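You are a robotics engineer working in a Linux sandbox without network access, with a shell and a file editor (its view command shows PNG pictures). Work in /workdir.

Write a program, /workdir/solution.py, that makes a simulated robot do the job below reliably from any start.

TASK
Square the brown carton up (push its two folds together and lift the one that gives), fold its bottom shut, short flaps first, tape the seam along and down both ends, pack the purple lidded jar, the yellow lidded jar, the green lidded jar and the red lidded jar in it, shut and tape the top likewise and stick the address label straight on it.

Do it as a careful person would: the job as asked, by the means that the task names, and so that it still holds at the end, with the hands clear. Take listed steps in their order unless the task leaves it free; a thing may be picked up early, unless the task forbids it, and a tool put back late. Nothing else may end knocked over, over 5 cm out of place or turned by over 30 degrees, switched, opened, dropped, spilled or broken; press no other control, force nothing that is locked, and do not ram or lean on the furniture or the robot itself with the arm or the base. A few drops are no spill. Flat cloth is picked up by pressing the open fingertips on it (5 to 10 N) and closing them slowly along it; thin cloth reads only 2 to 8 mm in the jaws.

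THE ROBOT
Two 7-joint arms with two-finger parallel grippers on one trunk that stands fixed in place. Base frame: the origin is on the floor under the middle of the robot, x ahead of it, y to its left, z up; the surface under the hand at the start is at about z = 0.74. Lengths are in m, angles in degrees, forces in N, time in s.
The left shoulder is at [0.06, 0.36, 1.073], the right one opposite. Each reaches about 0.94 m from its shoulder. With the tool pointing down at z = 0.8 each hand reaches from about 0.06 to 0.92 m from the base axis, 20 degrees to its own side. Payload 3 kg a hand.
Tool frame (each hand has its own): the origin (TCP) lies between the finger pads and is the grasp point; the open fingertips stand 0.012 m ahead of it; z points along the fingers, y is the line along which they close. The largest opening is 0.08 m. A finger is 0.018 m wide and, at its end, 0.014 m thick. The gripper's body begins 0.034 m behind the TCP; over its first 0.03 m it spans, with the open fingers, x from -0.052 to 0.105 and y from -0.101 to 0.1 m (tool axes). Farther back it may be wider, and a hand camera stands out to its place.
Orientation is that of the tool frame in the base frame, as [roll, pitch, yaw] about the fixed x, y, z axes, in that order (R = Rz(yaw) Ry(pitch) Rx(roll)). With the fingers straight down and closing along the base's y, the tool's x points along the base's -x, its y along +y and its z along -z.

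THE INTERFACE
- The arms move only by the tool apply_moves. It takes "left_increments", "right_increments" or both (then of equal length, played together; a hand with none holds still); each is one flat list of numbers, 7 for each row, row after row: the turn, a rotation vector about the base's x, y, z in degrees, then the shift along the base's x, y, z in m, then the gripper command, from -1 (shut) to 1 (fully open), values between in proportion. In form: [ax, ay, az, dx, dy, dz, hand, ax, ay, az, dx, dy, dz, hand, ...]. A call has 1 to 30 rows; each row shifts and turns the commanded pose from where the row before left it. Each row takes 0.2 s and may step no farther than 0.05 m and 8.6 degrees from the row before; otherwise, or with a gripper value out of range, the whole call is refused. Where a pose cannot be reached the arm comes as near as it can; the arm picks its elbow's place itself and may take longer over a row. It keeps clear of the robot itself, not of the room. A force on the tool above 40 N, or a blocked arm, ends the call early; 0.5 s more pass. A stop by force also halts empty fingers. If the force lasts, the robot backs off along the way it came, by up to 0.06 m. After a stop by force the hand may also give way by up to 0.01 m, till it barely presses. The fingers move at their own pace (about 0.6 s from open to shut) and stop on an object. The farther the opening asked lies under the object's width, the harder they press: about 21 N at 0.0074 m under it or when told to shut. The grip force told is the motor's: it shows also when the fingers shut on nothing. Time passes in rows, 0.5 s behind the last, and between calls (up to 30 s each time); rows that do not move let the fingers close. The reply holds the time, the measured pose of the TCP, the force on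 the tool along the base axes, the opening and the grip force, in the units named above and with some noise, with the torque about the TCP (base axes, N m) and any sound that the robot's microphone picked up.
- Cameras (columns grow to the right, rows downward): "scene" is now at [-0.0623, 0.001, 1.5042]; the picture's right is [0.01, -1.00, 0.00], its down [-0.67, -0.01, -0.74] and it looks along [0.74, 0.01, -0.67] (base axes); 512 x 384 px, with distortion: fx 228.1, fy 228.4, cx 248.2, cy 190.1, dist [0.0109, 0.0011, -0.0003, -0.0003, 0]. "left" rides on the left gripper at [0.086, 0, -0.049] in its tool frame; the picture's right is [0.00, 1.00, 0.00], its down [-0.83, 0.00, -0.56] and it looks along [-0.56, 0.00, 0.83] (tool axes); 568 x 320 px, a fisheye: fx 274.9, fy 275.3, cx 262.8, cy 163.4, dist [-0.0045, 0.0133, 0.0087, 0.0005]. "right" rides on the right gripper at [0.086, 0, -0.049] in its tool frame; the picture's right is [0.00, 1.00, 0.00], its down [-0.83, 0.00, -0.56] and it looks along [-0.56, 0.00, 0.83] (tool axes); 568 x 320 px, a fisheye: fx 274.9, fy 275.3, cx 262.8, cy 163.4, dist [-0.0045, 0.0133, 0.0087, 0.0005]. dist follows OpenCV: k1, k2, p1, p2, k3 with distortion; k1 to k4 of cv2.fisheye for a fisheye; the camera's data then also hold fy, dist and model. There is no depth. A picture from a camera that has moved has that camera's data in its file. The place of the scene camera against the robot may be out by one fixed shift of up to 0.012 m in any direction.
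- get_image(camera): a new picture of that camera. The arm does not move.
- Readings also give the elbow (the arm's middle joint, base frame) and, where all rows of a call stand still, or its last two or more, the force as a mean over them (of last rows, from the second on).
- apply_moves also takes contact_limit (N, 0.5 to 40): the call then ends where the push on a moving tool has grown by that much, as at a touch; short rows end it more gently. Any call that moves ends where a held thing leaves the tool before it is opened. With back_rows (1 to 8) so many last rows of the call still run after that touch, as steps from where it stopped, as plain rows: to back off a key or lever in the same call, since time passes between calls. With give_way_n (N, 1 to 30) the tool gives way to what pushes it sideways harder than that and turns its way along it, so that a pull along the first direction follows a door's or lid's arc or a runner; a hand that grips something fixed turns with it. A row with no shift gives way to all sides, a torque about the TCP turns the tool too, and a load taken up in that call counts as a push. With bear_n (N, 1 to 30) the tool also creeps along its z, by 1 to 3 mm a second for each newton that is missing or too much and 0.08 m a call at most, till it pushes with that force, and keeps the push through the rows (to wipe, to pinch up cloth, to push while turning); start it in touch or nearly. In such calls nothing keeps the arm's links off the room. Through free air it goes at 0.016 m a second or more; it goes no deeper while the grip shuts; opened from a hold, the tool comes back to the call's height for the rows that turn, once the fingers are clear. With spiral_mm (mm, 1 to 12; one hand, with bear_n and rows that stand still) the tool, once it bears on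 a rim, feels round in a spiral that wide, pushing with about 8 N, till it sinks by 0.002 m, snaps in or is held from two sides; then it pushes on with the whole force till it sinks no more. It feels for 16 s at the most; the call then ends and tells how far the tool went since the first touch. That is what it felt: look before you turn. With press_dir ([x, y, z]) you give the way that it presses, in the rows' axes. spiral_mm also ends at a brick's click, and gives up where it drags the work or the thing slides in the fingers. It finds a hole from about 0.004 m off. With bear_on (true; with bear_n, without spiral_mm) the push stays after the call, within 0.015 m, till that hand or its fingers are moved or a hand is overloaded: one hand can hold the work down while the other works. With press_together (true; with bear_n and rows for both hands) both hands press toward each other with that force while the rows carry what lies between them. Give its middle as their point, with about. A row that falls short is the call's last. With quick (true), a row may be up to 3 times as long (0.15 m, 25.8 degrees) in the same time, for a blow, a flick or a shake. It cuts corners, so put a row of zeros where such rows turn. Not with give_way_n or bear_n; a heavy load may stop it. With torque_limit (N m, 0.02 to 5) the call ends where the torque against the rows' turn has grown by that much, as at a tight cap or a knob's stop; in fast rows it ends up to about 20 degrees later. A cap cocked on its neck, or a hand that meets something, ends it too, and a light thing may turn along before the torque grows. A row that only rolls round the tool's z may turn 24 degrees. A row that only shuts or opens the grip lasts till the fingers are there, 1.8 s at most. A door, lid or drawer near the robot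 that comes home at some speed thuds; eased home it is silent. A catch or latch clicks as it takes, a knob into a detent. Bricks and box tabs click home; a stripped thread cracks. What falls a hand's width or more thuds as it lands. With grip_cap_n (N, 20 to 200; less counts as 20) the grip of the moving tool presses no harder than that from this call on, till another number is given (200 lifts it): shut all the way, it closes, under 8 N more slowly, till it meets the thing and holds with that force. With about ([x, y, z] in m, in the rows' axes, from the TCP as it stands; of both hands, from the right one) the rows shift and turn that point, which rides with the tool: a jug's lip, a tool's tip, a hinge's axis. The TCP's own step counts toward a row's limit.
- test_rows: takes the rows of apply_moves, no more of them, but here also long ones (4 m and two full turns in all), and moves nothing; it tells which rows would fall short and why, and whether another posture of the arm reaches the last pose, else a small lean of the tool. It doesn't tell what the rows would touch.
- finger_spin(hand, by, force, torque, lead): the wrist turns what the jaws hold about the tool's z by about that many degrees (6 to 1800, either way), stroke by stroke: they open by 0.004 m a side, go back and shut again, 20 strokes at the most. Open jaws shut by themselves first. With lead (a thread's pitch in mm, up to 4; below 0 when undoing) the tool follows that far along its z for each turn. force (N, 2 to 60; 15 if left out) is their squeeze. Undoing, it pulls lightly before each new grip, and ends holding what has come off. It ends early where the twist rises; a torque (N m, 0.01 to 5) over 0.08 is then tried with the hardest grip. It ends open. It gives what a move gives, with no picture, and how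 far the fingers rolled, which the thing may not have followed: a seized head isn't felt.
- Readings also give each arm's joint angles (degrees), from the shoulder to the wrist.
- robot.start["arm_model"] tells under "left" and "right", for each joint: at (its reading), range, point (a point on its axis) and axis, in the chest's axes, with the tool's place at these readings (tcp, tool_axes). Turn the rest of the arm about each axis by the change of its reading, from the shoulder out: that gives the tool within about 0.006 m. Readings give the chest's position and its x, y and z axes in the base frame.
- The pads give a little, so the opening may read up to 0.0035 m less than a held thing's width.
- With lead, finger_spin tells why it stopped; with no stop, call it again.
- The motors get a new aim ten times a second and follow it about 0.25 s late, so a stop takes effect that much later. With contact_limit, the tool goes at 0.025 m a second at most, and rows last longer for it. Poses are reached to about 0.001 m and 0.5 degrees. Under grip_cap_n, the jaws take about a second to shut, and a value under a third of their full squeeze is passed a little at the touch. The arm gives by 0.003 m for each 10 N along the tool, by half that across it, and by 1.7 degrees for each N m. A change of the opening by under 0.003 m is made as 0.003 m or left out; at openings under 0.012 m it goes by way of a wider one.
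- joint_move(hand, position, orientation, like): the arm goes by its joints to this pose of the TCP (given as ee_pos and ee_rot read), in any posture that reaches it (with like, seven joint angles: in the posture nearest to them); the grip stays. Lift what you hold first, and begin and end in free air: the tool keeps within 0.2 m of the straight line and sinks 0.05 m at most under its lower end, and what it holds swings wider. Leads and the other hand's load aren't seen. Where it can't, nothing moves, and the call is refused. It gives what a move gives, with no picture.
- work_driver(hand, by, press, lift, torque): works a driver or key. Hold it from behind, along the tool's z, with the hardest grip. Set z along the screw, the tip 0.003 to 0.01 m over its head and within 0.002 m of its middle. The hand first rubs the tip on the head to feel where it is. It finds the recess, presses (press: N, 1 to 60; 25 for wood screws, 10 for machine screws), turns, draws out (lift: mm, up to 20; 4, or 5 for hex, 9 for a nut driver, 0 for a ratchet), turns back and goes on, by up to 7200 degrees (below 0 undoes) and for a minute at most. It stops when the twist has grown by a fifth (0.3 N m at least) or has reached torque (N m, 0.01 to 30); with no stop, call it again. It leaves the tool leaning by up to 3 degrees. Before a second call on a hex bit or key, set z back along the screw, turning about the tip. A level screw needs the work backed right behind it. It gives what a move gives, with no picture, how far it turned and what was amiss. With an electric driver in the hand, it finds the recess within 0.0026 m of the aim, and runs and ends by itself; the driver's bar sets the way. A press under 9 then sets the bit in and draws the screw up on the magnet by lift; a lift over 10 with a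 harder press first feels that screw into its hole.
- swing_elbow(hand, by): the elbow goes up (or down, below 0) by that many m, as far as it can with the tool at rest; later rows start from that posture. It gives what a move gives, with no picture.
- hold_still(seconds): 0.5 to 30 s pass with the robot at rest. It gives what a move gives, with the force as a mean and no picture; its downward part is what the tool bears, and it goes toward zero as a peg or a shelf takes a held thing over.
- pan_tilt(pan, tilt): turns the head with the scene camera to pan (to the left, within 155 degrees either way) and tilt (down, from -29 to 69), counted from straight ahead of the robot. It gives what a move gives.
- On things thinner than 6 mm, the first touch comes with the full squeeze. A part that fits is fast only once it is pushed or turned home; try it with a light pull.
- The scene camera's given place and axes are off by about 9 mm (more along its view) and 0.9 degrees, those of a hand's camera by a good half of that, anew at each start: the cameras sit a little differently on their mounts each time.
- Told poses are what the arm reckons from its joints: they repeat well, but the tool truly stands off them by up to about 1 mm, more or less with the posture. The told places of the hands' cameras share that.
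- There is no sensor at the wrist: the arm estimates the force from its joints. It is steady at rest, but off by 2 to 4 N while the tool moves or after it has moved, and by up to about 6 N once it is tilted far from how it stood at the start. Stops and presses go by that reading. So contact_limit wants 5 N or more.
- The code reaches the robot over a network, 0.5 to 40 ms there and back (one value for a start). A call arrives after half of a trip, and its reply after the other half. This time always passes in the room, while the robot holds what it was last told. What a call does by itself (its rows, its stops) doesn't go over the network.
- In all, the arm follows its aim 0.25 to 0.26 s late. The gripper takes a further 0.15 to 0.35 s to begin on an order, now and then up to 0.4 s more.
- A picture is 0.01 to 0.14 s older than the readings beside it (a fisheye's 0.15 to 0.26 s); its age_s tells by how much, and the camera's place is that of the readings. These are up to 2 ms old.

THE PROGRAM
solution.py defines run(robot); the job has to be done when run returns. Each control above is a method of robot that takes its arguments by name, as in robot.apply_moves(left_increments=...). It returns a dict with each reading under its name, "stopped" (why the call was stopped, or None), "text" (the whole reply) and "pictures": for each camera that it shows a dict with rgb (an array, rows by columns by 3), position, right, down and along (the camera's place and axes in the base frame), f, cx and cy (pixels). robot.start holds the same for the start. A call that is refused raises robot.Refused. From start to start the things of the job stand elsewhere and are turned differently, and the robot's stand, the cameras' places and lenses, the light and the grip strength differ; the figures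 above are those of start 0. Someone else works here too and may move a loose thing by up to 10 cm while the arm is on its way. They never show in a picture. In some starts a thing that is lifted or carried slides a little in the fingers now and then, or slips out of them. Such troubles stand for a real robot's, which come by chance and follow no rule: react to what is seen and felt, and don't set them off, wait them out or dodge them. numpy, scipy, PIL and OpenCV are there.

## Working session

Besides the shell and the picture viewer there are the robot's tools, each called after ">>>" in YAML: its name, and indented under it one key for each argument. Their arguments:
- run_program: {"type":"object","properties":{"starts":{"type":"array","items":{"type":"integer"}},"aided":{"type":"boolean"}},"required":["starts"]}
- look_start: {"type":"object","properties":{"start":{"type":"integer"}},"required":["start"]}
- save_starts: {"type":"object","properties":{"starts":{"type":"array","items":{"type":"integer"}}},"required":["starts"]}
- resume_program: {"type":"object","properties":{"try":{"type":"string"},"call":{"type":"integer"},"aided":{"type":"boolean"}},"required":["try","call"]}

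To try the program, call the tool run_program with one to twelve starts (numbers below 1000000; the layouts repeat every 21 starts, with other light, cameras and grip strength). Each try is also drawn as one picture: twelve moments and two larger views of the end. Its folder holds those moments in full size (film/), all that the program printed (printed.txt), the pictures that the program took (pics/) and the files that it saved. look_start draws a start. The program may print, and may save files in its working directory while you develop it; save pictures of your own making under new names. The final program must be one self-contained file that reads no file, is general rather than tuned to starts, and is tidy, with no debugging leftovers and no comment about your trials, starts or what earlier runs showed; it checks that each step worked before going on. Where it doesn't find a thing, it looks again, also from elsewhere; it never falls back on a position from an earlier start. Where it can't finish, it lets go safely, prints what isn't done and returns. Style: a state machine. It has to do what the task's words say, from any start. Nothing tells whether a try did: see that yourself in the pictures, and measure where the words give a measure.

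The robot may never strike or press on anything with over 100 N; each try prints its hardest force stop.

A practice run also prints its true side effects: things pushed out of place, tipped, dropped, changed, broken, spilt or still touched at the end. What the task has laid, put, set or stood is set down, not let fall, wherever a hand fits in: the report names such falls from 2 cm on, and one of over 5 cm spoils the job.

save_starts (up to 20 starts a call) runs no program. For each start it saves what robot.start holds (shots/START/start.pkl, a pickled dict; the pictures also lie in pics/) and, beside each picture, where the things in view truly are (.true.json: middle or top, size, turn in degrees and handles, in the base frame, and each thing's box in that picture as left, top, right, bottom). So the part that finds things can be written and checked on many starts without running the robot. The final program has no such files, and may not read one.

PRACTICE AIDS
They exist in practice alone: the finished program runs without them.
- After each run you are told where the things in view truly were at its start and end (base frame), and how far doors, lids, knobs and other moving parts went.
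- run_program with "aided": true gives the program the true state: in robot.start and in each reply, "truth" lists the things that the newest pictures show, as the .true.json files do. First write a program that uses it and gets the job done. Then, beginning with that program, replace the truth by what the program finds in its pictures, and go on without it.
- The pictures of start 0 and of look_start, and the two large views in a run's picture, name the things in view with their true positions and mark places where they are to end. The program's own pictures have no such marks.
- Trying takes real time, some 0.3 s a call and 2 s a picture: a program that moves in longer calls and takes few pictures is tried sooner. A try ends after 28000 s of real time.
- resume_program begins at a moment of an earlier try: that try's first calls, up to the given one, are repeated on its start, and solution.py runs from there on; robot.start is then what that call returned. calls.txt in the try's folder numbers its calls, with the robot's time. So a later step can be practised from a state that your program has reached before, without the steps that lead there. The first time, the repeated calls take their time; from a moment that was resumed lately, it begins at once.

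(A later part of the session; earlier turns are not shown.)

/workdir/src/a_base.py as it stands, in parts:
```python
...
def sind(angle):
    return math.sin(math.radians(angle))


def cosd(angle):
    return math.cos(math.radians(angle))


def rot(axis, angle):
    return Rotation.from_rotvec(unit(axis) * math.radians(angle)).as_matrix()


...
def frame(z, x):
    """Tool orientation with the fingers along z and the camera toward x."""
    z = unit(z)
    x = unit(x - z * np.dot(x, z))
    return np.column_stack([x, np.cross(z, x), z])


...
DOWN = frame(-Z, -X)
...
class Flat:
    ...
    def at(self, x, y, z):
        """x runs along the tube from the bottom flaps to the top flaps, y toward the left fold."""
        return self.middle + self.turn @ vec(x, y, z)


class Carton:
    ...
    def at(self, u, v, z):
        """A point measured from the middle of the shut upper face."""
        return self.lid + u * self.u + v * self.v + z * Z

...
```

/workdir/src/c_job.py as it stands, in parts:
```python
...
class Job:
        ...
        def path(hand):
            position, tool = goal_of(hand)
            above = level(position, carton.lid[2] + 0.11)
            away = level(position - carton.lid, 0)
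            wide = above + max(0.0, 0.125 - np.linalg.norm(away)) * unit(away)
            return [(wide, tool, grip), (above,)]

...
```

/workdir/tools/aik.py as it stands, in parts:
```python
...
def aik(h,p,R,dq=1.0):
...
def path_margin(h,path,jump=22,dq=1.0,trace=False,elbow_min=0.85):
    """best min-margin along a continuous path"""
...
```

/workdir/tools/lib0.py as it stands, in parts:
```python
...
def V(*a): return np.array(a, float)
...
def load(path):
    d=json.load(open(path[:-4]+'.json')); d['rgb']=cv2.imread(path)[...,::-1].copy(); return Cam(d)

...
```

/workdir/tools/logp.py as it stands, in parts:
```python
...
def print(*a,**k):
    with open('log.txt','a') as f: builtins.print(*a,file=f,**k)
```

```bash
cd /workdir; cat runs/061_start9/log.txt | cut -c1-900
```

```text
== tape_seam (after call 159)
160 t294 roll:1146 |R [766,-102,1128] F[-0.2,-0.7,-0.4] g22.1 T[-0.19,0.87,0.18]
161 t296 bear:1659 |R [766,-102,1128] F[-0.3,-0.7,4.1] g22.1 T[0.07,1.02,0.12]
   TEXT time: 295.9 / left_ee_pos: [0.5813, -0.0934, 0.9278] / left_ee_rot: [-179.9, 20.5, 175.4] / left_wrist_force: [-1.3, -0.3, 27.9] / left_mean force: [-1.54, -0.26, 28.17] / left_wrist_torque: [0.33, 0.45, 0.18] / left_finger_gap: 0.0779 / left_gripper_force: 0.1 / left_joint angles: [51.3, 28.2, -9.8, 107.0, -15.9, 30.0, 51.4] / left_elbow: [0.2089, 0.1971, 1.313] / right_ee_pos: [0.7657, -0.1019, 1.1275] / right_ee_rot: [-168.5, -73.9, 74.0] / right_wrist_force: [-0.3, -0.7, 4.1] / right_mean force: [0.17, -0.46, 3.57] / right_wrist_torque: [0.07, 1.02, 0.12] / right_finger_gap: 0.0221 / right_gripper_force: 21.0 / right_joint angles: [7.1, 30.9, -0.3, 83.9, 79.9, 73.9, 71.5] / right_elbow: [0.2909, -0.332, 1.3019] / right joint
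   off [-4.3, 1.5, 1.2]
162 t298 bear:1659 |R [733,-100,1128] F[-0.5,-0.1,4.1] g22.1 T[0.04,0.67,-0.05] >> heard: rip
   TEXT time: 297.8 / left_ee_pos: [0.5813, -0.0934, 0.9277] / left_ee_rot: [-179.9, 20.5, 175.4] / left_wrist_force: [-1.4, -0.2, 28.1] / left_wrist_torque: [0.31, 0.43, 0.19] / left_finger_gap: 0.0779 / left_gripper_force: 0.0 / left_joint angles: [51.3, 28.2, -9.8, 106.9, -15.9, 30.0, 51.4] / left_elbow: [0.2089, 0.1971, 1.313] / right_ee_pos: [0.733, -0.0999, 1.1279] / right_ee_rot: [-169.2, -73.8, 74.7] / right_wrist_force: [-0.5, -0.1, 4.1] / right_wrist_torque: [0.04, 0.67, -0.05] / right_finger_gap: 0.0221 / right_gripper_force: 21.2 / right_joint angles: [7.4, 24.8, 0.2, 93.0, 80.8, 72.5, 68.4] / right_elbow: [0.2662, -0.333, 1.325] / right joints allow a turn about the tool's z of: [50.0, -270.0] / chest position: [-0.0009, 
   off [-4.1, 0.8, 1.6]
163 t300 bear:1659 |R [699,-97,1128] F[0.6,-1.5,4.5] g22.1 T[0.2,0.67,-0.01] >> heard: rip
   TEXT time: 299.7 / left_ee_pos: [0.5813, -0.0934, 0.9277] / left_ee_rot: [-179.9, 20.5, 175.4] / left_wrist_force: [-1.5, -0.2, 28.1] / left_wrist_torque: [0.33, 0.44, 0.18] / left_finger_gap: 0.0779 / left_gripper_force: 0.2 / left_joint angles: [51.3, 28.2, -9.8, 107.0, -15.9, 30.0, 51.4] / left_elbow: [0.2089, 0.1971, 1.313] / right_ee_pos: [0.6987, -0.0969, 1.1279] / right_ee_rot: [-169.4, -73.9, 74.8] / right_wrist_force: [0.6, -1.5, 4.5] / right_wrist_torque: [0.2, 0.67, -0.01] / right_finger_gap: 0.0221 / right_gripper_force: 20.8 / right_joint angles: [7.7, 18.9, 0.9, 101.4, 81.9, 71.3, 65.8] / right_elbow: [0.239, -0.3352, 1.3451] / right joints allow a turn about the tool's z of: [50.0, -270.0] / chest position: [-0.0009,
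   off [-3.5, 0.9, 1.6]
164 t302 tape_seam:1667 |L [581,-93,928] F[-1.6,-0.3,28.3] g77.9 |R [699,-97,1128] F[0.6,-1.5,4.7] g22.1 T[0.18,0.71,-0.01]
   off [-3.5, 0.9, 1.6]
```

```bash
cd /workdir; python3 - <<'EOF'
import pickle,glob
for d in sorted(glob.glob('runs/06[0]_*')+glob.glob('runs/05[89]_*')):
    vals={'left':set(),'right':set()}
    for f in glob.glob(d+'/view_*.pkl'):
        r=pickle.load(open(f,'rb'))['reading']
        for h in vals:
            if r[h+'_gripper_force']>5: vals[h].add((round(r[h+'_gripper_force']),round(r[h+'_finger_gap']*1000)))
    print(d,vals)
EOF
sed -n 150,160p runs/060_start9/calls.txt | cut -c1-200
```

```text
runs/058_start1 {'left': set(), 'right': {(29, 22), (22, 0)}}
runs/058_start2 {'left': {(42, 50)}, 'right': {(42, 22)}}
runs/058_start3 {'left': set(), 'right': {(40, 22)}}
runs/059_start4 {'left': {(26, 3)}, 'right': {(20, 0), (21, 0)}}
runs/059_start5 {'left': {(32, 3)}, 'right': {(24, 0)}}
runs/060_start10 {'left': {(33, 3)}, 'right': {(33, 23), (26, 0)}}
runs/060_start11 {'left': {(45, 3)}, 'right': {(30, 0)}}
runs/060_start12 {'left': {(31, 3), (24, 0)}, 'right': {(24, 0)}}
runs/060_start13 {'left': {(39, 3)}, 'right': {(30, 0)}}
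runs/060_start6 {'left': {(36, 3)}, 'right': {(28, 0)}}
runs/060_start7 {'left': {(39, 3)}, 'right': {(30, 0)}}
runs/060_start8 {'left': {(33, 3)}, 'right': {(25, 0)}}
runs/060_start9 {'left': {(21, 3)}, 'right': {(17, 0)}}
150 267.1 s get_image
151 268.5 s apply_moves
152 271.0 s apply_moves
153 272.9 s apply_moves
154 276.1 s apply_moves
155 280.6 s apply_moves
156 284.0 s apply_moves
157 286.3 s apply_moves
158 288.8 s apply_moves
159 292.8 s apply_moves
160 294.9 s apply_moves
```

```bash
cd /workdir; cat > tmp/k9.py <<'EOF'
import sys; sys.path.insert(0,'/workdir/tools')
from aik import *
ns={}; exec(open('/workdir/src/a_base.py').read(),ns)
C=ns['Carton']; GH,GR=ns['GUN_HOLD'],ns['GUN_ROLLER']; AW=0.0968+0.0018+0.0125
def ra(c,u,z,tilt,jut):
    gun=frame(-c.v,-(Z*cosd(tilt)+c.u*sind(tilt)))
    return c.at(u,0,z)+gun@(GH-GR-jut*X), gun@rot(Y,-16)@DOWN
for up in (False,True):
  for (x,y,yaw) in ((.640,-.096,-3.7),(.640,-.096,-8),(.640,-.08,-6),(.648,-.08,-6),(.655,-.08,-6),(.655,-.08,-3),(.634,-.078,-12)):
    c=C(V(x,y,0),yaw,up); out=[]
    for (cl,tilt,jut) in ((.003,-78,0),(.006,-78,.014),(.006,-70,.014),(.006,-60,.014),(-.004,-78,.014),(.02,-70,.014),(.04,-50,.014)):
        q,m=aik('right',*ra(c,-AW-cl,-0.008 if cl<.01 else -0.05,tilt,jut))
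        k=(q[:,4]>90)&(q[:,9]>.85)&(q[:,7]>-.1)&(np.abs(q[:,2])<70)
        out.append(f'{m[k].max():.0f}' if k.any() else '--')
    print(up,x,y,yaw,out)
EOF
python3 tmp/k9.py; grep -h "q\[" runs/060_start*/log.txt | grep roll | awk '{print $0}' | grep -o "R \[[^]]*\]\|q\[[^]]*\]" | paste - - | awk -F'[][,]' '$2<352' | sort | uniq | head -30
```

```text
False 0.64 -0.096 -3.7 ['5', '3', '7', '14', '5', '4', '13']
False 0.64 -0.096 -8 ['6', '5', '9', '15', '6', '5', '14']
False 0.64 -0.08 -6 ['7', '6', '9', '15', '6', '6', '14']
False 0.648 -0.08 -6 ['8', '6', '10', '16', '7', '6', '15']
False 0.655 -0.08 -6 ['9', '7', '11', '17', '8', '7', '16']
False 0.655 -0.08 -3 ['8', '6', '10', '16', '7', '6', '15']
False 0.634 -0.078 -12 ['9', '7', '8', '13', '8', '7', '13']
True 0.64 -0.096 -3.7 ['9', '12', '5', '9', '9', '16', '8']
True 0.64 -0.096 -8 ['17', '15', '6', '10', '16', '17', '9']
True 0.64 -0.08 -6 ['15', '16', '6', '10', '14', '17', '10']
True 0.648 -0.08 -6 ['12', '15', '7', '11', '12', '18', '11']
True 0.655 -0.08 -6 ['12', '13', '8', '12', '11', '19', '12']
True 0.655 -0.08 -3 ['12', '8', '7', '11', '10', '14', '11']
True 0.634 -0.078 -12 ['18', '16', '6', '12', '17', '17', '12']
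R [344,-66,974]	q[15,-14,16,172,138,73,-61]
R [345,-32,908]	q[1,8,33,166,148,78,-78]
R [346,-32,907]	q[1,8,33,166,147,78,-77]
R [347,-32,907]	q[1,8,33,166,147,78,-77]
R [348,-18,909]	q[-3,9,41,165,155,77,-80]
R [348,-32,906]	q[1,8,33,165,147,78,-77]
R [348,-33,909]	q[-11,9,44,166,147,77,-80]
R [348,-66,974]	q[15,-13,16,172,138,74,-62]
R [348,-74,974]	q[8,-14,21,172,135,75,-60]
R [349,-33,884]	q[1,15,31,164,144,79,-81]
R [349,-36,908]	q[-2,8,34,166,146,78,-77]
R [350,-18,908]	q[-4,10,41,165,154,77,-80]
R [350,-33,874]	q[-1,19,31,162,143,80,-84]
R [350,-33,896]	q[1,12,32,164,145,78,-79]
R [350,-34,908]	q[-11,10,44,165,146,76,-79]
R [350,-34,908]	q[-11,10,44,165,146,77,-79]
R [350,-75,974]	q[8,-14,21,172,135,75,-60]
R [351,-18,908]	q[-4,10,41,164,154,76,-80]
R [351,-35,908]	q[-5,9,38,165,145,77,-78]
R [351,-37,908]	q[-2,8,34,166,145,77,-77]
R [351,-67,974]	q[14,-12,16,171,137,74,-62]
R [351,-67,975]	q[6,-14,25,172,140,74,-60]
R [351,-75,974]	q[8,-14,21,172,135,75,-60]
```

```bash
cd /workdir; for s in 6 8 9 10 11 12 13; do echo s$s; sed -n '/== smooth_label/,$p' runs/060_start$s/log.txt | grep "CARTON\|LABEL" | cut -c1-150; done; sed -n '/== fetch_label/,$p' runs/060_start12/log.txt | cut -c1-190
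```

```text
s6
   CARTON [634,-82] yaw -11.5 skew 2.3 [90,90,90,90] score [[0.43]] ERR [-1.3,-0.9,-0.2]
   LABEL [625,-98] yaw -11.2 score [[0.78]] ERR [-0.7,-0.9,-0.2]
s8
   CARTON [639,-79] yaw -8.0 skew 2.5 [90,90,90,90] score [[0.39]] ERR [-1.1,-1.4,-0.0]
   LABEL [633,-97] yaw -8.1 score [[0.78]] ERR [-0.5,-1.0,-0.1]
s9
   CARTON [644,-78] yaw -8.9 skew 2.9 [77,22,18,31] score [[0.36]] ERR [0.8,-0.3,0.0]
   LABEL [636,-95] yaw -8.9 score [[0.84]] ERR [0.4,-0.9,0.1]
s10
   CARTON [646,-78] yaw -5.8 skew 1.8 [90,90,90,90] score [[0.42]] ERR [-0.1,0.1,0.2]
   LABEL [639,-96] yaw -5.9 score [[0.86]] ERR [0.2,0.4,0.1]
s11
   CARTON [637,-79] yaw -8.2 skew 1.8 [78,17,21,31] score [[0.35]] ERR [-0.5,0.6,-0.2]
   LABEL [632,-96] yaw -7.8 score [[0.77]] ERR [0.1,0.1,0.2]
s12
   CARTON [641,-76] yaw -7.6 skew 2.7 [77,21,22,27] score [[0.38]] ERR [0.9,0.4,-0.2]
   LABEL [633,-92] yaw -7.3 score [[0.83]] ERR [-0.1,0.6,-0.3]
s13
   CARTON [645,-77] yaw -7.7 skew 2.8 [90,90,90,90] score [[0.43]] ERR [0.2,-0.2,0.0]
   LABEL [636,-95] yaw -7.7 score [[0.85]] ERR [-0.1,-0.1,0.3]
== fetch_label (after call 454)
455 t842 find:840 |R [658,-290,979] F[0.7,-0.4,0.1] g80.1
   LABEL [840,-289] yaw -5.3 score [[0.72]] ERR [-0.0,0.2,-0.3]
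458 t848 fetch_label:1329 |R [599,-331,998] F[0.8,0.1,0.0] g29.9
459 t851 fetch_label:1330 |R [729,-279,953] F[2.4,-0.5,1.2] g29.9 T[0.01,0.52,-0.04]
460 t852 fetch_label:1331 |R [749,-280,894] F[2.3,-0.3,1.9] g29.9 T[0.03,0.69,0.14]
   LABEL [839,-289] yaw -5.1 score [[0.74]] ERR [-1.4,-0.0,-0.1]
463 t854 fetch_label:1336 |R [752,-282,823] F[2.4,-0.5,0.7] g29.9 T[-0.1,0.51,0.08]
464 t856 fetch_label:1337 |R [787,-284,823] F[3.3,-1.1,1.3] g29.9 T[-0.16,0.55,0.06]
465 t858 fetch_label:1338 |R [787,-284,823] F[2.7,-0.9,1.6] g15.8 T[-0.12,0.6,0.11]
466 t859 fetch_label:1339 |R [793,-285,843] F[2.8,-0.6,1.0] g15.8 T[0.1,0.59,-0.01]
467 t861 fetch_label:1340 |R [793,-284,843] F[0.6,-0.7,1.3] g0.2 T[0.08,0.69,-0.02]
468 t866 fetch_label:1341 |R [757,-281,973] F[3.1,-1.3,1.2] g0.2 T[0.02,0.57,-0.07]
== lay_label (after call 468)
469 t867 lay_label:1353 |R [611,-91,981] F[3.6,0.0,1.3] g0.2 T[0.09,0.6,-0.16] NEAR [hands r.box-box 3]
470 t874 lay_label:1354 |R [585,-87,875] F[3.5,-0.2,1.6] g0.2 NEAR [hands r.box-box 5]
471 t875 lay_label:1354 |R [584,-87,868] F[5.7,-0.9,1.2] g0.2
472 t879 lay_label:1356 |L [671,-103,868] F[0.1,1.2,0.4] g0.0 NEAR [hands l.box-body 8]
473 t880 press_down:1090 |L [671,-103,864] F[0.4,-0.9,2.0] g0.0 NEAR [hands l.box-body 7]
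474 t881 press_down:1090 |L [671,-103,860] F[-0.8,1.5,3.4] g0.0 NEAR [hands l.box-body 8]
475 t882 press_down:1090 |L [671,-103,860] F[0.9,-1.0,7.8] g0.0 NEAR [hands l.box-body 9]
476 t884 lay_label:1359 |R [583,-87,869] F[4.9,-0.5,3.6] g13.6 NEAR [hands r.body-box 10]
477 t888 lay_label:1360 |R [530,-80,882] F[2.7,-1.1,1.5] g14.3 T[0.08,0.64,0.16] NEAR [hands r.body-box 10]
478 t890 lay_label:1361 |L [671,-102,908] F[-1.3,-0.2,-0.4] g0.0 |R [481,-72,971] F[2.6,-1.1,0.5] g14.3
479 t894 lay_label:1362 |L [633,123,990] F[1.1,0.4,1.5] g80.1
== smooth_label (after call 479)
480 t898 smooth_label:1368 |R [577,-117,985] F[-0.5,-0.2,-0.8] g14.3
481 t899 smooth_label:1373 |R [641,-94,884] F[-0.4,-0.1,0.6] g4.4
482 t906 smooth_label:1374 |R [658,-96,863] F[0.0,0.0,0.1] g4.4
483 t912 smooth_label:1374 |R [618,-90,858] F[0.7,0.9,0.6] g4.4
484 t917 smooth_label:1374 |R [585,-86,863] F[0.1,-0.3,-0.3] g4.4
485 t919 smooth_label:1373 |R [642,-94,885] F[-0.5,-1.0,-0.6] g41.6
486 t925 smooth_label:1374 |R [659,-95,863] F[0.7,-0.7,-0.7] g41.6
487 t932 smooth_label:1374 |R [620,-90,858] F[0.3,-0.4,0.0] g41.6
488 t937 smooth_label:1374 |R [587,-87,862] F[1.2,0.4,0.1] g41.6
489 t941 find:840 |L [619,13,989] F[0.4,-0.8,0.7] g80.1 |R [605,-162,985] F[-0.5,-0.6,-0.4] g79.4
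   CARTON [641,-76] yaw -7.6 skew 2.7 [77,21,22,27] score [[0.38]] ERR [0.9,0.4,-0.2]
   LABEL [633,-92] yaw -7.3 score [[0.83]] ERR [-0.1,0.6,-0.3]
== stand_clear (after call 492)
493 t947 stand_clear:1380 |L [494,296,1055] F[0.2,1.4,0.5] g80.1 |R [504,-302,1050] F[0.6,-0.7,-0.5] g79.4
```

```bash
cd /workdir; grep -B1 -A3 "left the tool" runs/0[3-6]*/log.txt | grep -v "^--" | grep -v "SETBACK\|== \|withdraw" | cut -c1-330 | head -50
```

```text
runs/036_start0/log.txt:125 t208 tape:848 |R [706,-450,1035] F[1.2,-1.5,0.4] g0.0 >> heard: thud STOP stopped in row 5 (right hand): the held thing left the tool; the commanded pose is now the measured one
runs/058_start1/log.txt-152 t257 roll:574 |R [807,-98,1096] F[5.3,-0.3,-7.3] g26.6 T[0.17,-0.98,-0.24] >> heard: rip, rip
runs/058_start1/log.txt:153 t260 roll:574 |R [803,-97,1130] F[0.7,2.6,-2.3] g0.0 >> heard: snap, thud STOP stopped in row 10 (right hand): the held thing left the tool; the commanded pose is now the measured one
runs/058_start1/log.txt-157 t265 recover:306 |R [600,-420,999] F[1.7,0.9,-0.3] g79.5
runs/058_start1/log.txt-   stale ['red tape gun']
runs/058_start3/log.txt-256 t433 take_jar:703 |L [747,287,815] F[0.7,-1.2,-1.0] g49.7
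runs/058_start3/log.txt:257 t434 take_jar:704 |L [747,287,844] F[0.7,-0.7,0.6] g39.5 STOP stopped in row 3 (left hand): the held thing left the tool; the commanded pose is now the measured one
runs/058_start3/log.txt-Traceback (most recent call last):
runs/058_start3/log.txt-  File "solution.py", line 1067, in run
runs/058_start3/log.txt-    job.work()
runs/058_start3/log.txt-    raise Setback(reply["stopped"] or f"the {short[0]} hand fell short of its aim")
runs/058_start3/log.txt:<run_path>.Setback: stopped in row 3 (left hand): the held thing left the tool; the commanded pose is now the measured one
runs/058_start3/log.txt-
runs/060_start11/log.txt-268 t508 take_jar:1293 |L [757,196,815] F[0.3,-0.3,-0.4] g49.8
runs/060_start11/log.txt:269 t509 take_jar:1297 |L [757,196,845] F[0.6,1.4,-0.8] g33.6 STOP stopped in row 3 (left hand): the held thing left the tool; the commanded pose is now the measured one
runs/060_start11/log.txt-   TRUTH carton[638,-153,792]y173t90 purple[598,-105,779]y170t0 yellow[757,197,782]y-81t0 green[846,282,782]y-87t0 red[843,192,782]y-104t0 label[822,-276,815]y-92t0
runs/060_start8/log.txt-315 t597 take_jar:1293 |L [850,221,818] F[-0.6,-0.8,2.0] g50.2
runs/060_start8/log.txt:316 t598 take_jar:1297 |L [851,221,847] F[1.8,-2.4,1.4] g28.1 STOP stopped in row 3 (left hand): the held thing left the tool; the commanded pose is now the measured one
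runs/060_start8/log.txt-   TRUTH carton[640,-151,792]y173t90 purple[603,-105,779]y172t0 yellow[611,-43,779]y16t0 green[676,-113,779]y-176t0 red[849,222,782]y-100t0 label[836,-275,815]y-99t0 gun[762,-446,769]y14t0
runs/060_start9/log.txt-282 t525 take_jar:1293 |L [763,223,816] F[0.5,-4.0,2.6] g50.2
runs/060_start9/log.txt:283 t526 take_jar:1297 |L [763,223,845] F[0.7,-1.5,0.0] g39.9 STOP stopped in row 3 (left hand): the held thing left the tool; the commanded pose is now the measured one
runs/060_start9/log.txt-   TRUTH carton[643,-150,792]y172t90 purple[605,-103,779]y171t0 yellow[765,224,782]y-76t0 green[846,315,782]y-83t0 red[849,225,782]y-100t0 label[818,-289,815]y-99t0
```

```bash
cd /workdir; sed -n '/== take_gun/,$p' runs/058_start1/log.txt | head -40 | cut -c1-220; ls runs/058_start1 | head -5; grep -n "twist" tmp/src_058/c_job.py | head; grep -n "GUN_HOLD =" tmp/src_058/*.py; grep -B4 "left the tool" runs/036_start0/log.txt | cut -c1-200;  grep -B4 -i "left the\|thud" runs/048_start0/log.txt | cut -c1-200
```

```text
== take_gun (after call 135)
   stale ['red tape gun']
   SEEN red tape gun [0.746, -0.44, 0.769] 14.0 0
139 t235 take_gun:558 |R [702,-467,864] F[-0.7,1.4,-0.9] g50.0
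   SEEN red tape gun [0.746, -0.44, 0.769] 14.0 0
142 t238 take_gun:560 |R [702,-467,764] F[1.8,-0.9,-1.2] g50.0
143 t240 take_gun:561 |R [702,-467,764] F[0.7,-2.5,-1.6] g22.0
146 t244 take_gun:563 |R [702,-466,1013] F[2.0,0.4,-4.5] g22.0
== tape_far_end (after call 148)
149 t250 tape_far_end:580 |R [650,-318,1118] F[-0.7,1.5,-5.9] g22.0
150 t253 tape_far_end:581 |R [820,-97,1047] F[-0.2,1.3,-7.3] g22.0
151 t255 roll:574 |R [806,-98,1048] F[5.0,-0.7,-7.0] g24.0 T[0.21,-0.91,-0.02]
152 t257 roll:574 |R [807,-98,1096] F[5.3,-0.3,-7.3] g26.6 T[0.17,-0.98,-0.24] >> heard: rip, rip
153 t260 roll:574 |R [803,-97,1130] F[0.7,2.6,-2.3] g0.0 >> heard: snap, thud STOP stopped in row 10 (right hand): the held thing left the tool; the commanded pose is now the measured one
SETBACK tape_far_end stopped in row 10 (right hand): the held thing left the tool; the commanded pose is now the measured one
157 t265 recover:306 |R [600,-420,999] F[1.7,0.9,-0.3] g79.5
== take_gun (after call 157)
   stale ['red tape gun']
   SEEN red tape gun [0.819, -0.106, 1.043] -169.0 89
161 t270 take_gun:558 |R [770,-200,912] F[0.3,1.3,-0.4] g49.5 q[26,53,-20,62,10,79,119] >> right hand out of reach, approached as far as the arm can: row 17 (row 17: the arm would meet the other arm; short by 0.014 m and
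SETBACK take_gun the right hand fell short of its aim
Traceback (most recent call last):
  File "solution.py", line 1067, in run
    job.work()
    ~~~~~~~~^^
  File "solution.py", line 294, in work
    self.state = self.recover(trouble)
                 ~~~~~~~~~~~~^^^^^^^^^
  File "solution.py", line 308, in recover
    raise trouble
  File "solution.py", line 292, in work
    self.state = self.step()
                 ~~~~~~~~~^^
  File "solution.py", line 1057, in stepped
    return step()
  File "solution.py", line 297, in step
    return getattr(self, self.state)()
           ~~~~~~~~~~~~~~~~~~~~~~~~~^^
  File "solution.py", line 558, in take_gun
    arms.go(right=(hold + 0.1 * Z, tool, opening(0.05)))
calls.txt
case_0023_flat.pkl
case_0031_flat.pkl
case_0053_flat.pkl
case_0071_carton.pkl
313:    def roller_at(self, u, z, tilt, twist=0.0):
317:        return carton.at(u, 0, z) + gun @ (GUN_HOLD - GUN_ROLLER), gun @ rot(Y, -GUN_DROOP) @ DOWN @ rot(Z, twist)
323:        """Starts the tape on the far wall; twisting the handle in the jaws is what presses the roller on."""
325:        twist = max(6.0, 17 - 1.1 * (arms.reading["right_gripper_force"] - 21))
329:            self.roll((AT_WALL - 0.003, -0.05, 5), (AT_WALL - 0.003, -0.05, 5, twist + more))
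331:            self.roll((AT_WALL - 0.003, -0.002, 5, twist + more + 7))
tmp/src_058/a_base.py:248:GUN_HOLD = vec(-0.048, -0.017, -0.003)      # points of the tape gun, from its middle, as it lies
== tape (after call 124)
125 t208 tape:848 |R [706,-450,1035] F[1.2,-1.5,0.4] g0.0 >> heard: thud STOP stopped in row 5 (right hand): the held thing left the tool; the commanded pose is now the measured one
SETBACK tape stopped in row 5 (right hand): the held thing left the tool; the commanded pose is now the measured one
```

View /workdir/runs/058_start1/film.png

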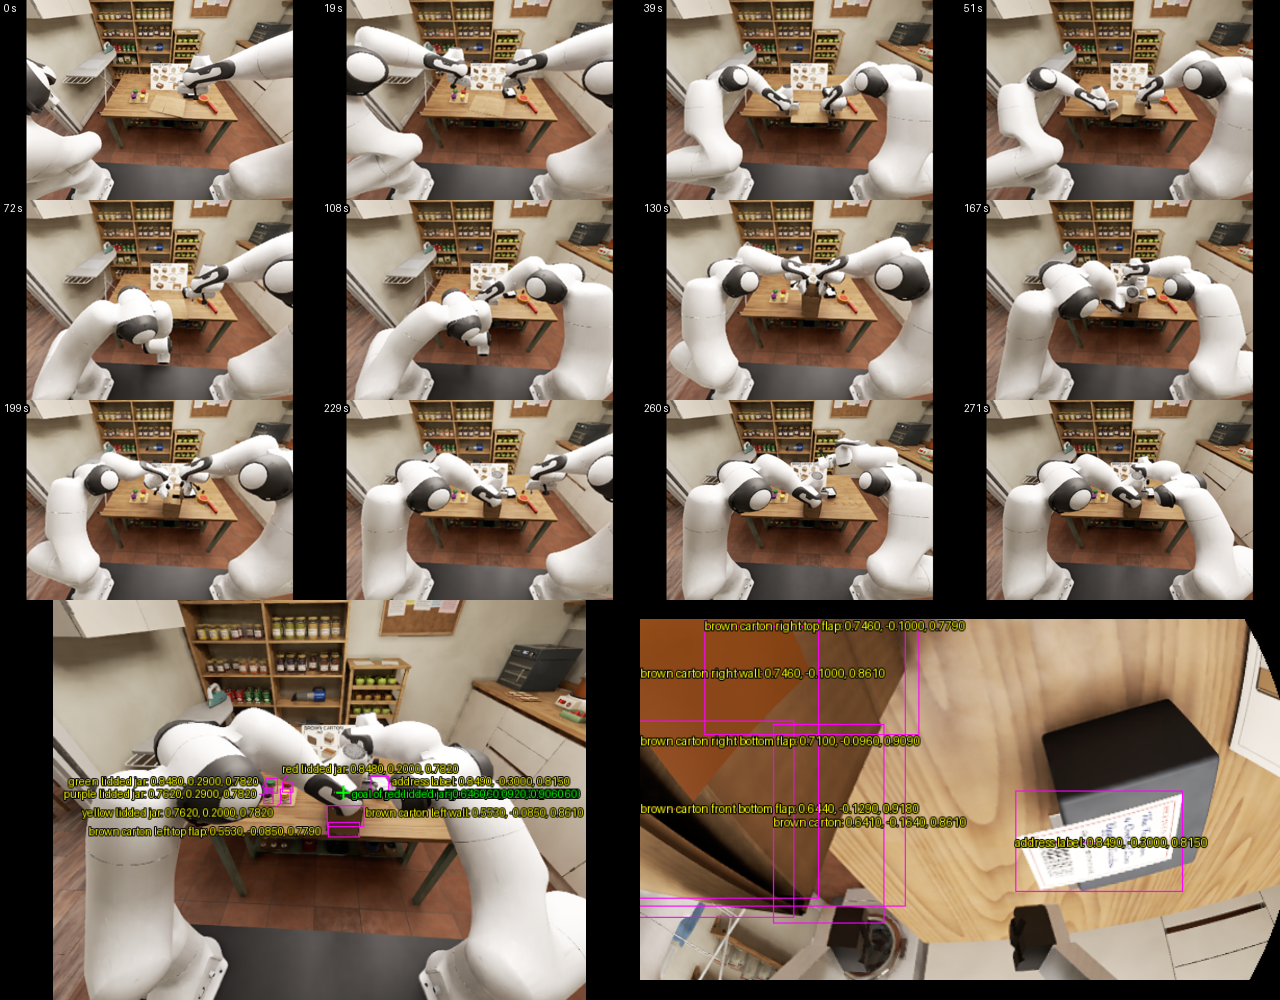

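```bash
cd /workdir; cat > tmp/k10.py <<'EOF'
exec(open('/workdir/tmp/k9.py').read().split('for up in')[0])
for up,pl in ((False,((.648,-.083,-3.7),(.655,-.075,-6),(.650,-.08,-9))),(True,((.640,-.078,-4),(.636,-.078,-8),(.634,-.082,-12)))):
  for (x,y,yaw) in pl:
    c=C(V(x,y,0),yaw,up); out=[]
    for tilt in (-78,-82,-86,-90):
      for jut in (0,.014):
        path=[ra(c,*p,jut) for p in ((-.06,.0125,-15),(-.085,.0125,-25),(-.096,.01,-32),(-.106,.014,-42),(-.113,.012,-52),(-AW-.008,.008,-62),(-AW-.008,0,(tilt-62)/2),(-AW-.008,-.008,tilt),(-AW+.006,-.008,tilt),(-AW+.006,-.03,tilt),(-AW+.006,-.052,tilt),(-AW-.02,-.052,-70))]
        m,q=path_margin('right',path,jump=25,trace=True)
        out.append(f'{tilt}/{jut*1000:.0f}:{m:.0f}'+(str(np.round(q[8]).astype(int).tolist()).replace(' ','') if m>0 and jut==0 and tilt in(-78,-86) else ''))
    print(up,x,y,yaw,*out)
EOF
python3 tmp/k10.py
```

```text
False 0.648 -0.083 -3.7 -78/0:12[-74,64,90,159,132,24,-108,0,-1,1] -78/14:10 -82/0:11 -82/14:8 -86/0:9[-71,52,85,163,125,40,-107,0,-1,1] -86/14:7 -90/0:8 -90/14:4
False 0.655 -0.075 -6 -78/0:15[-69,63,88,157,139,28,-114,0,-1,1] -78/14:12 -82/0:13 -82/14:10 -86/0:12[-65,53,83,160,132,41,-113,0,-1,1] -86/14:9 -90/0:11 -90/14:7
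False 0.65 -0.08 -9 -78/0:15[-67,65,86,157,147,30,-123,0,-1,1] -78/14:12 -82/0:13 -82/14:11 -86/0:12[-63,59,81,160,139,41,-123,0,-1,1] -86/14:10 -90/0:12 -90/14:9
True 0.64 -0.078 -4 -78/0:15[-67,72,73,157,127,26,-119,0,-1,1] -78/14:13 -82/0:15 -82/14:12 -86/0:14[-60,63,66,158,120,41,-119,0,-1,1] -86/14:11 -90/0:13 -90/14:11
True 0.636 -0.078 -8 -78/0:16[-63,73,71,156,136,32,-128,0,-1,1] -78/14:13 -82/0:15 -82/14:13 -86/0:14[-55,63,65,158,129,46,-126,0,-1,1] -86/14:12 -90/0:14 -90/14:11
True 0.634 -0.082 -12 -78/0:14[-54,59,71,158,141,47,-121,0,-1,1] -78/14:12 -82/0:14 -82/14:12 -86/0:13[-49,59,64,158,136,55,-128,0,-1,1] -86/14:11 -90/0:13 -90/14:11
```

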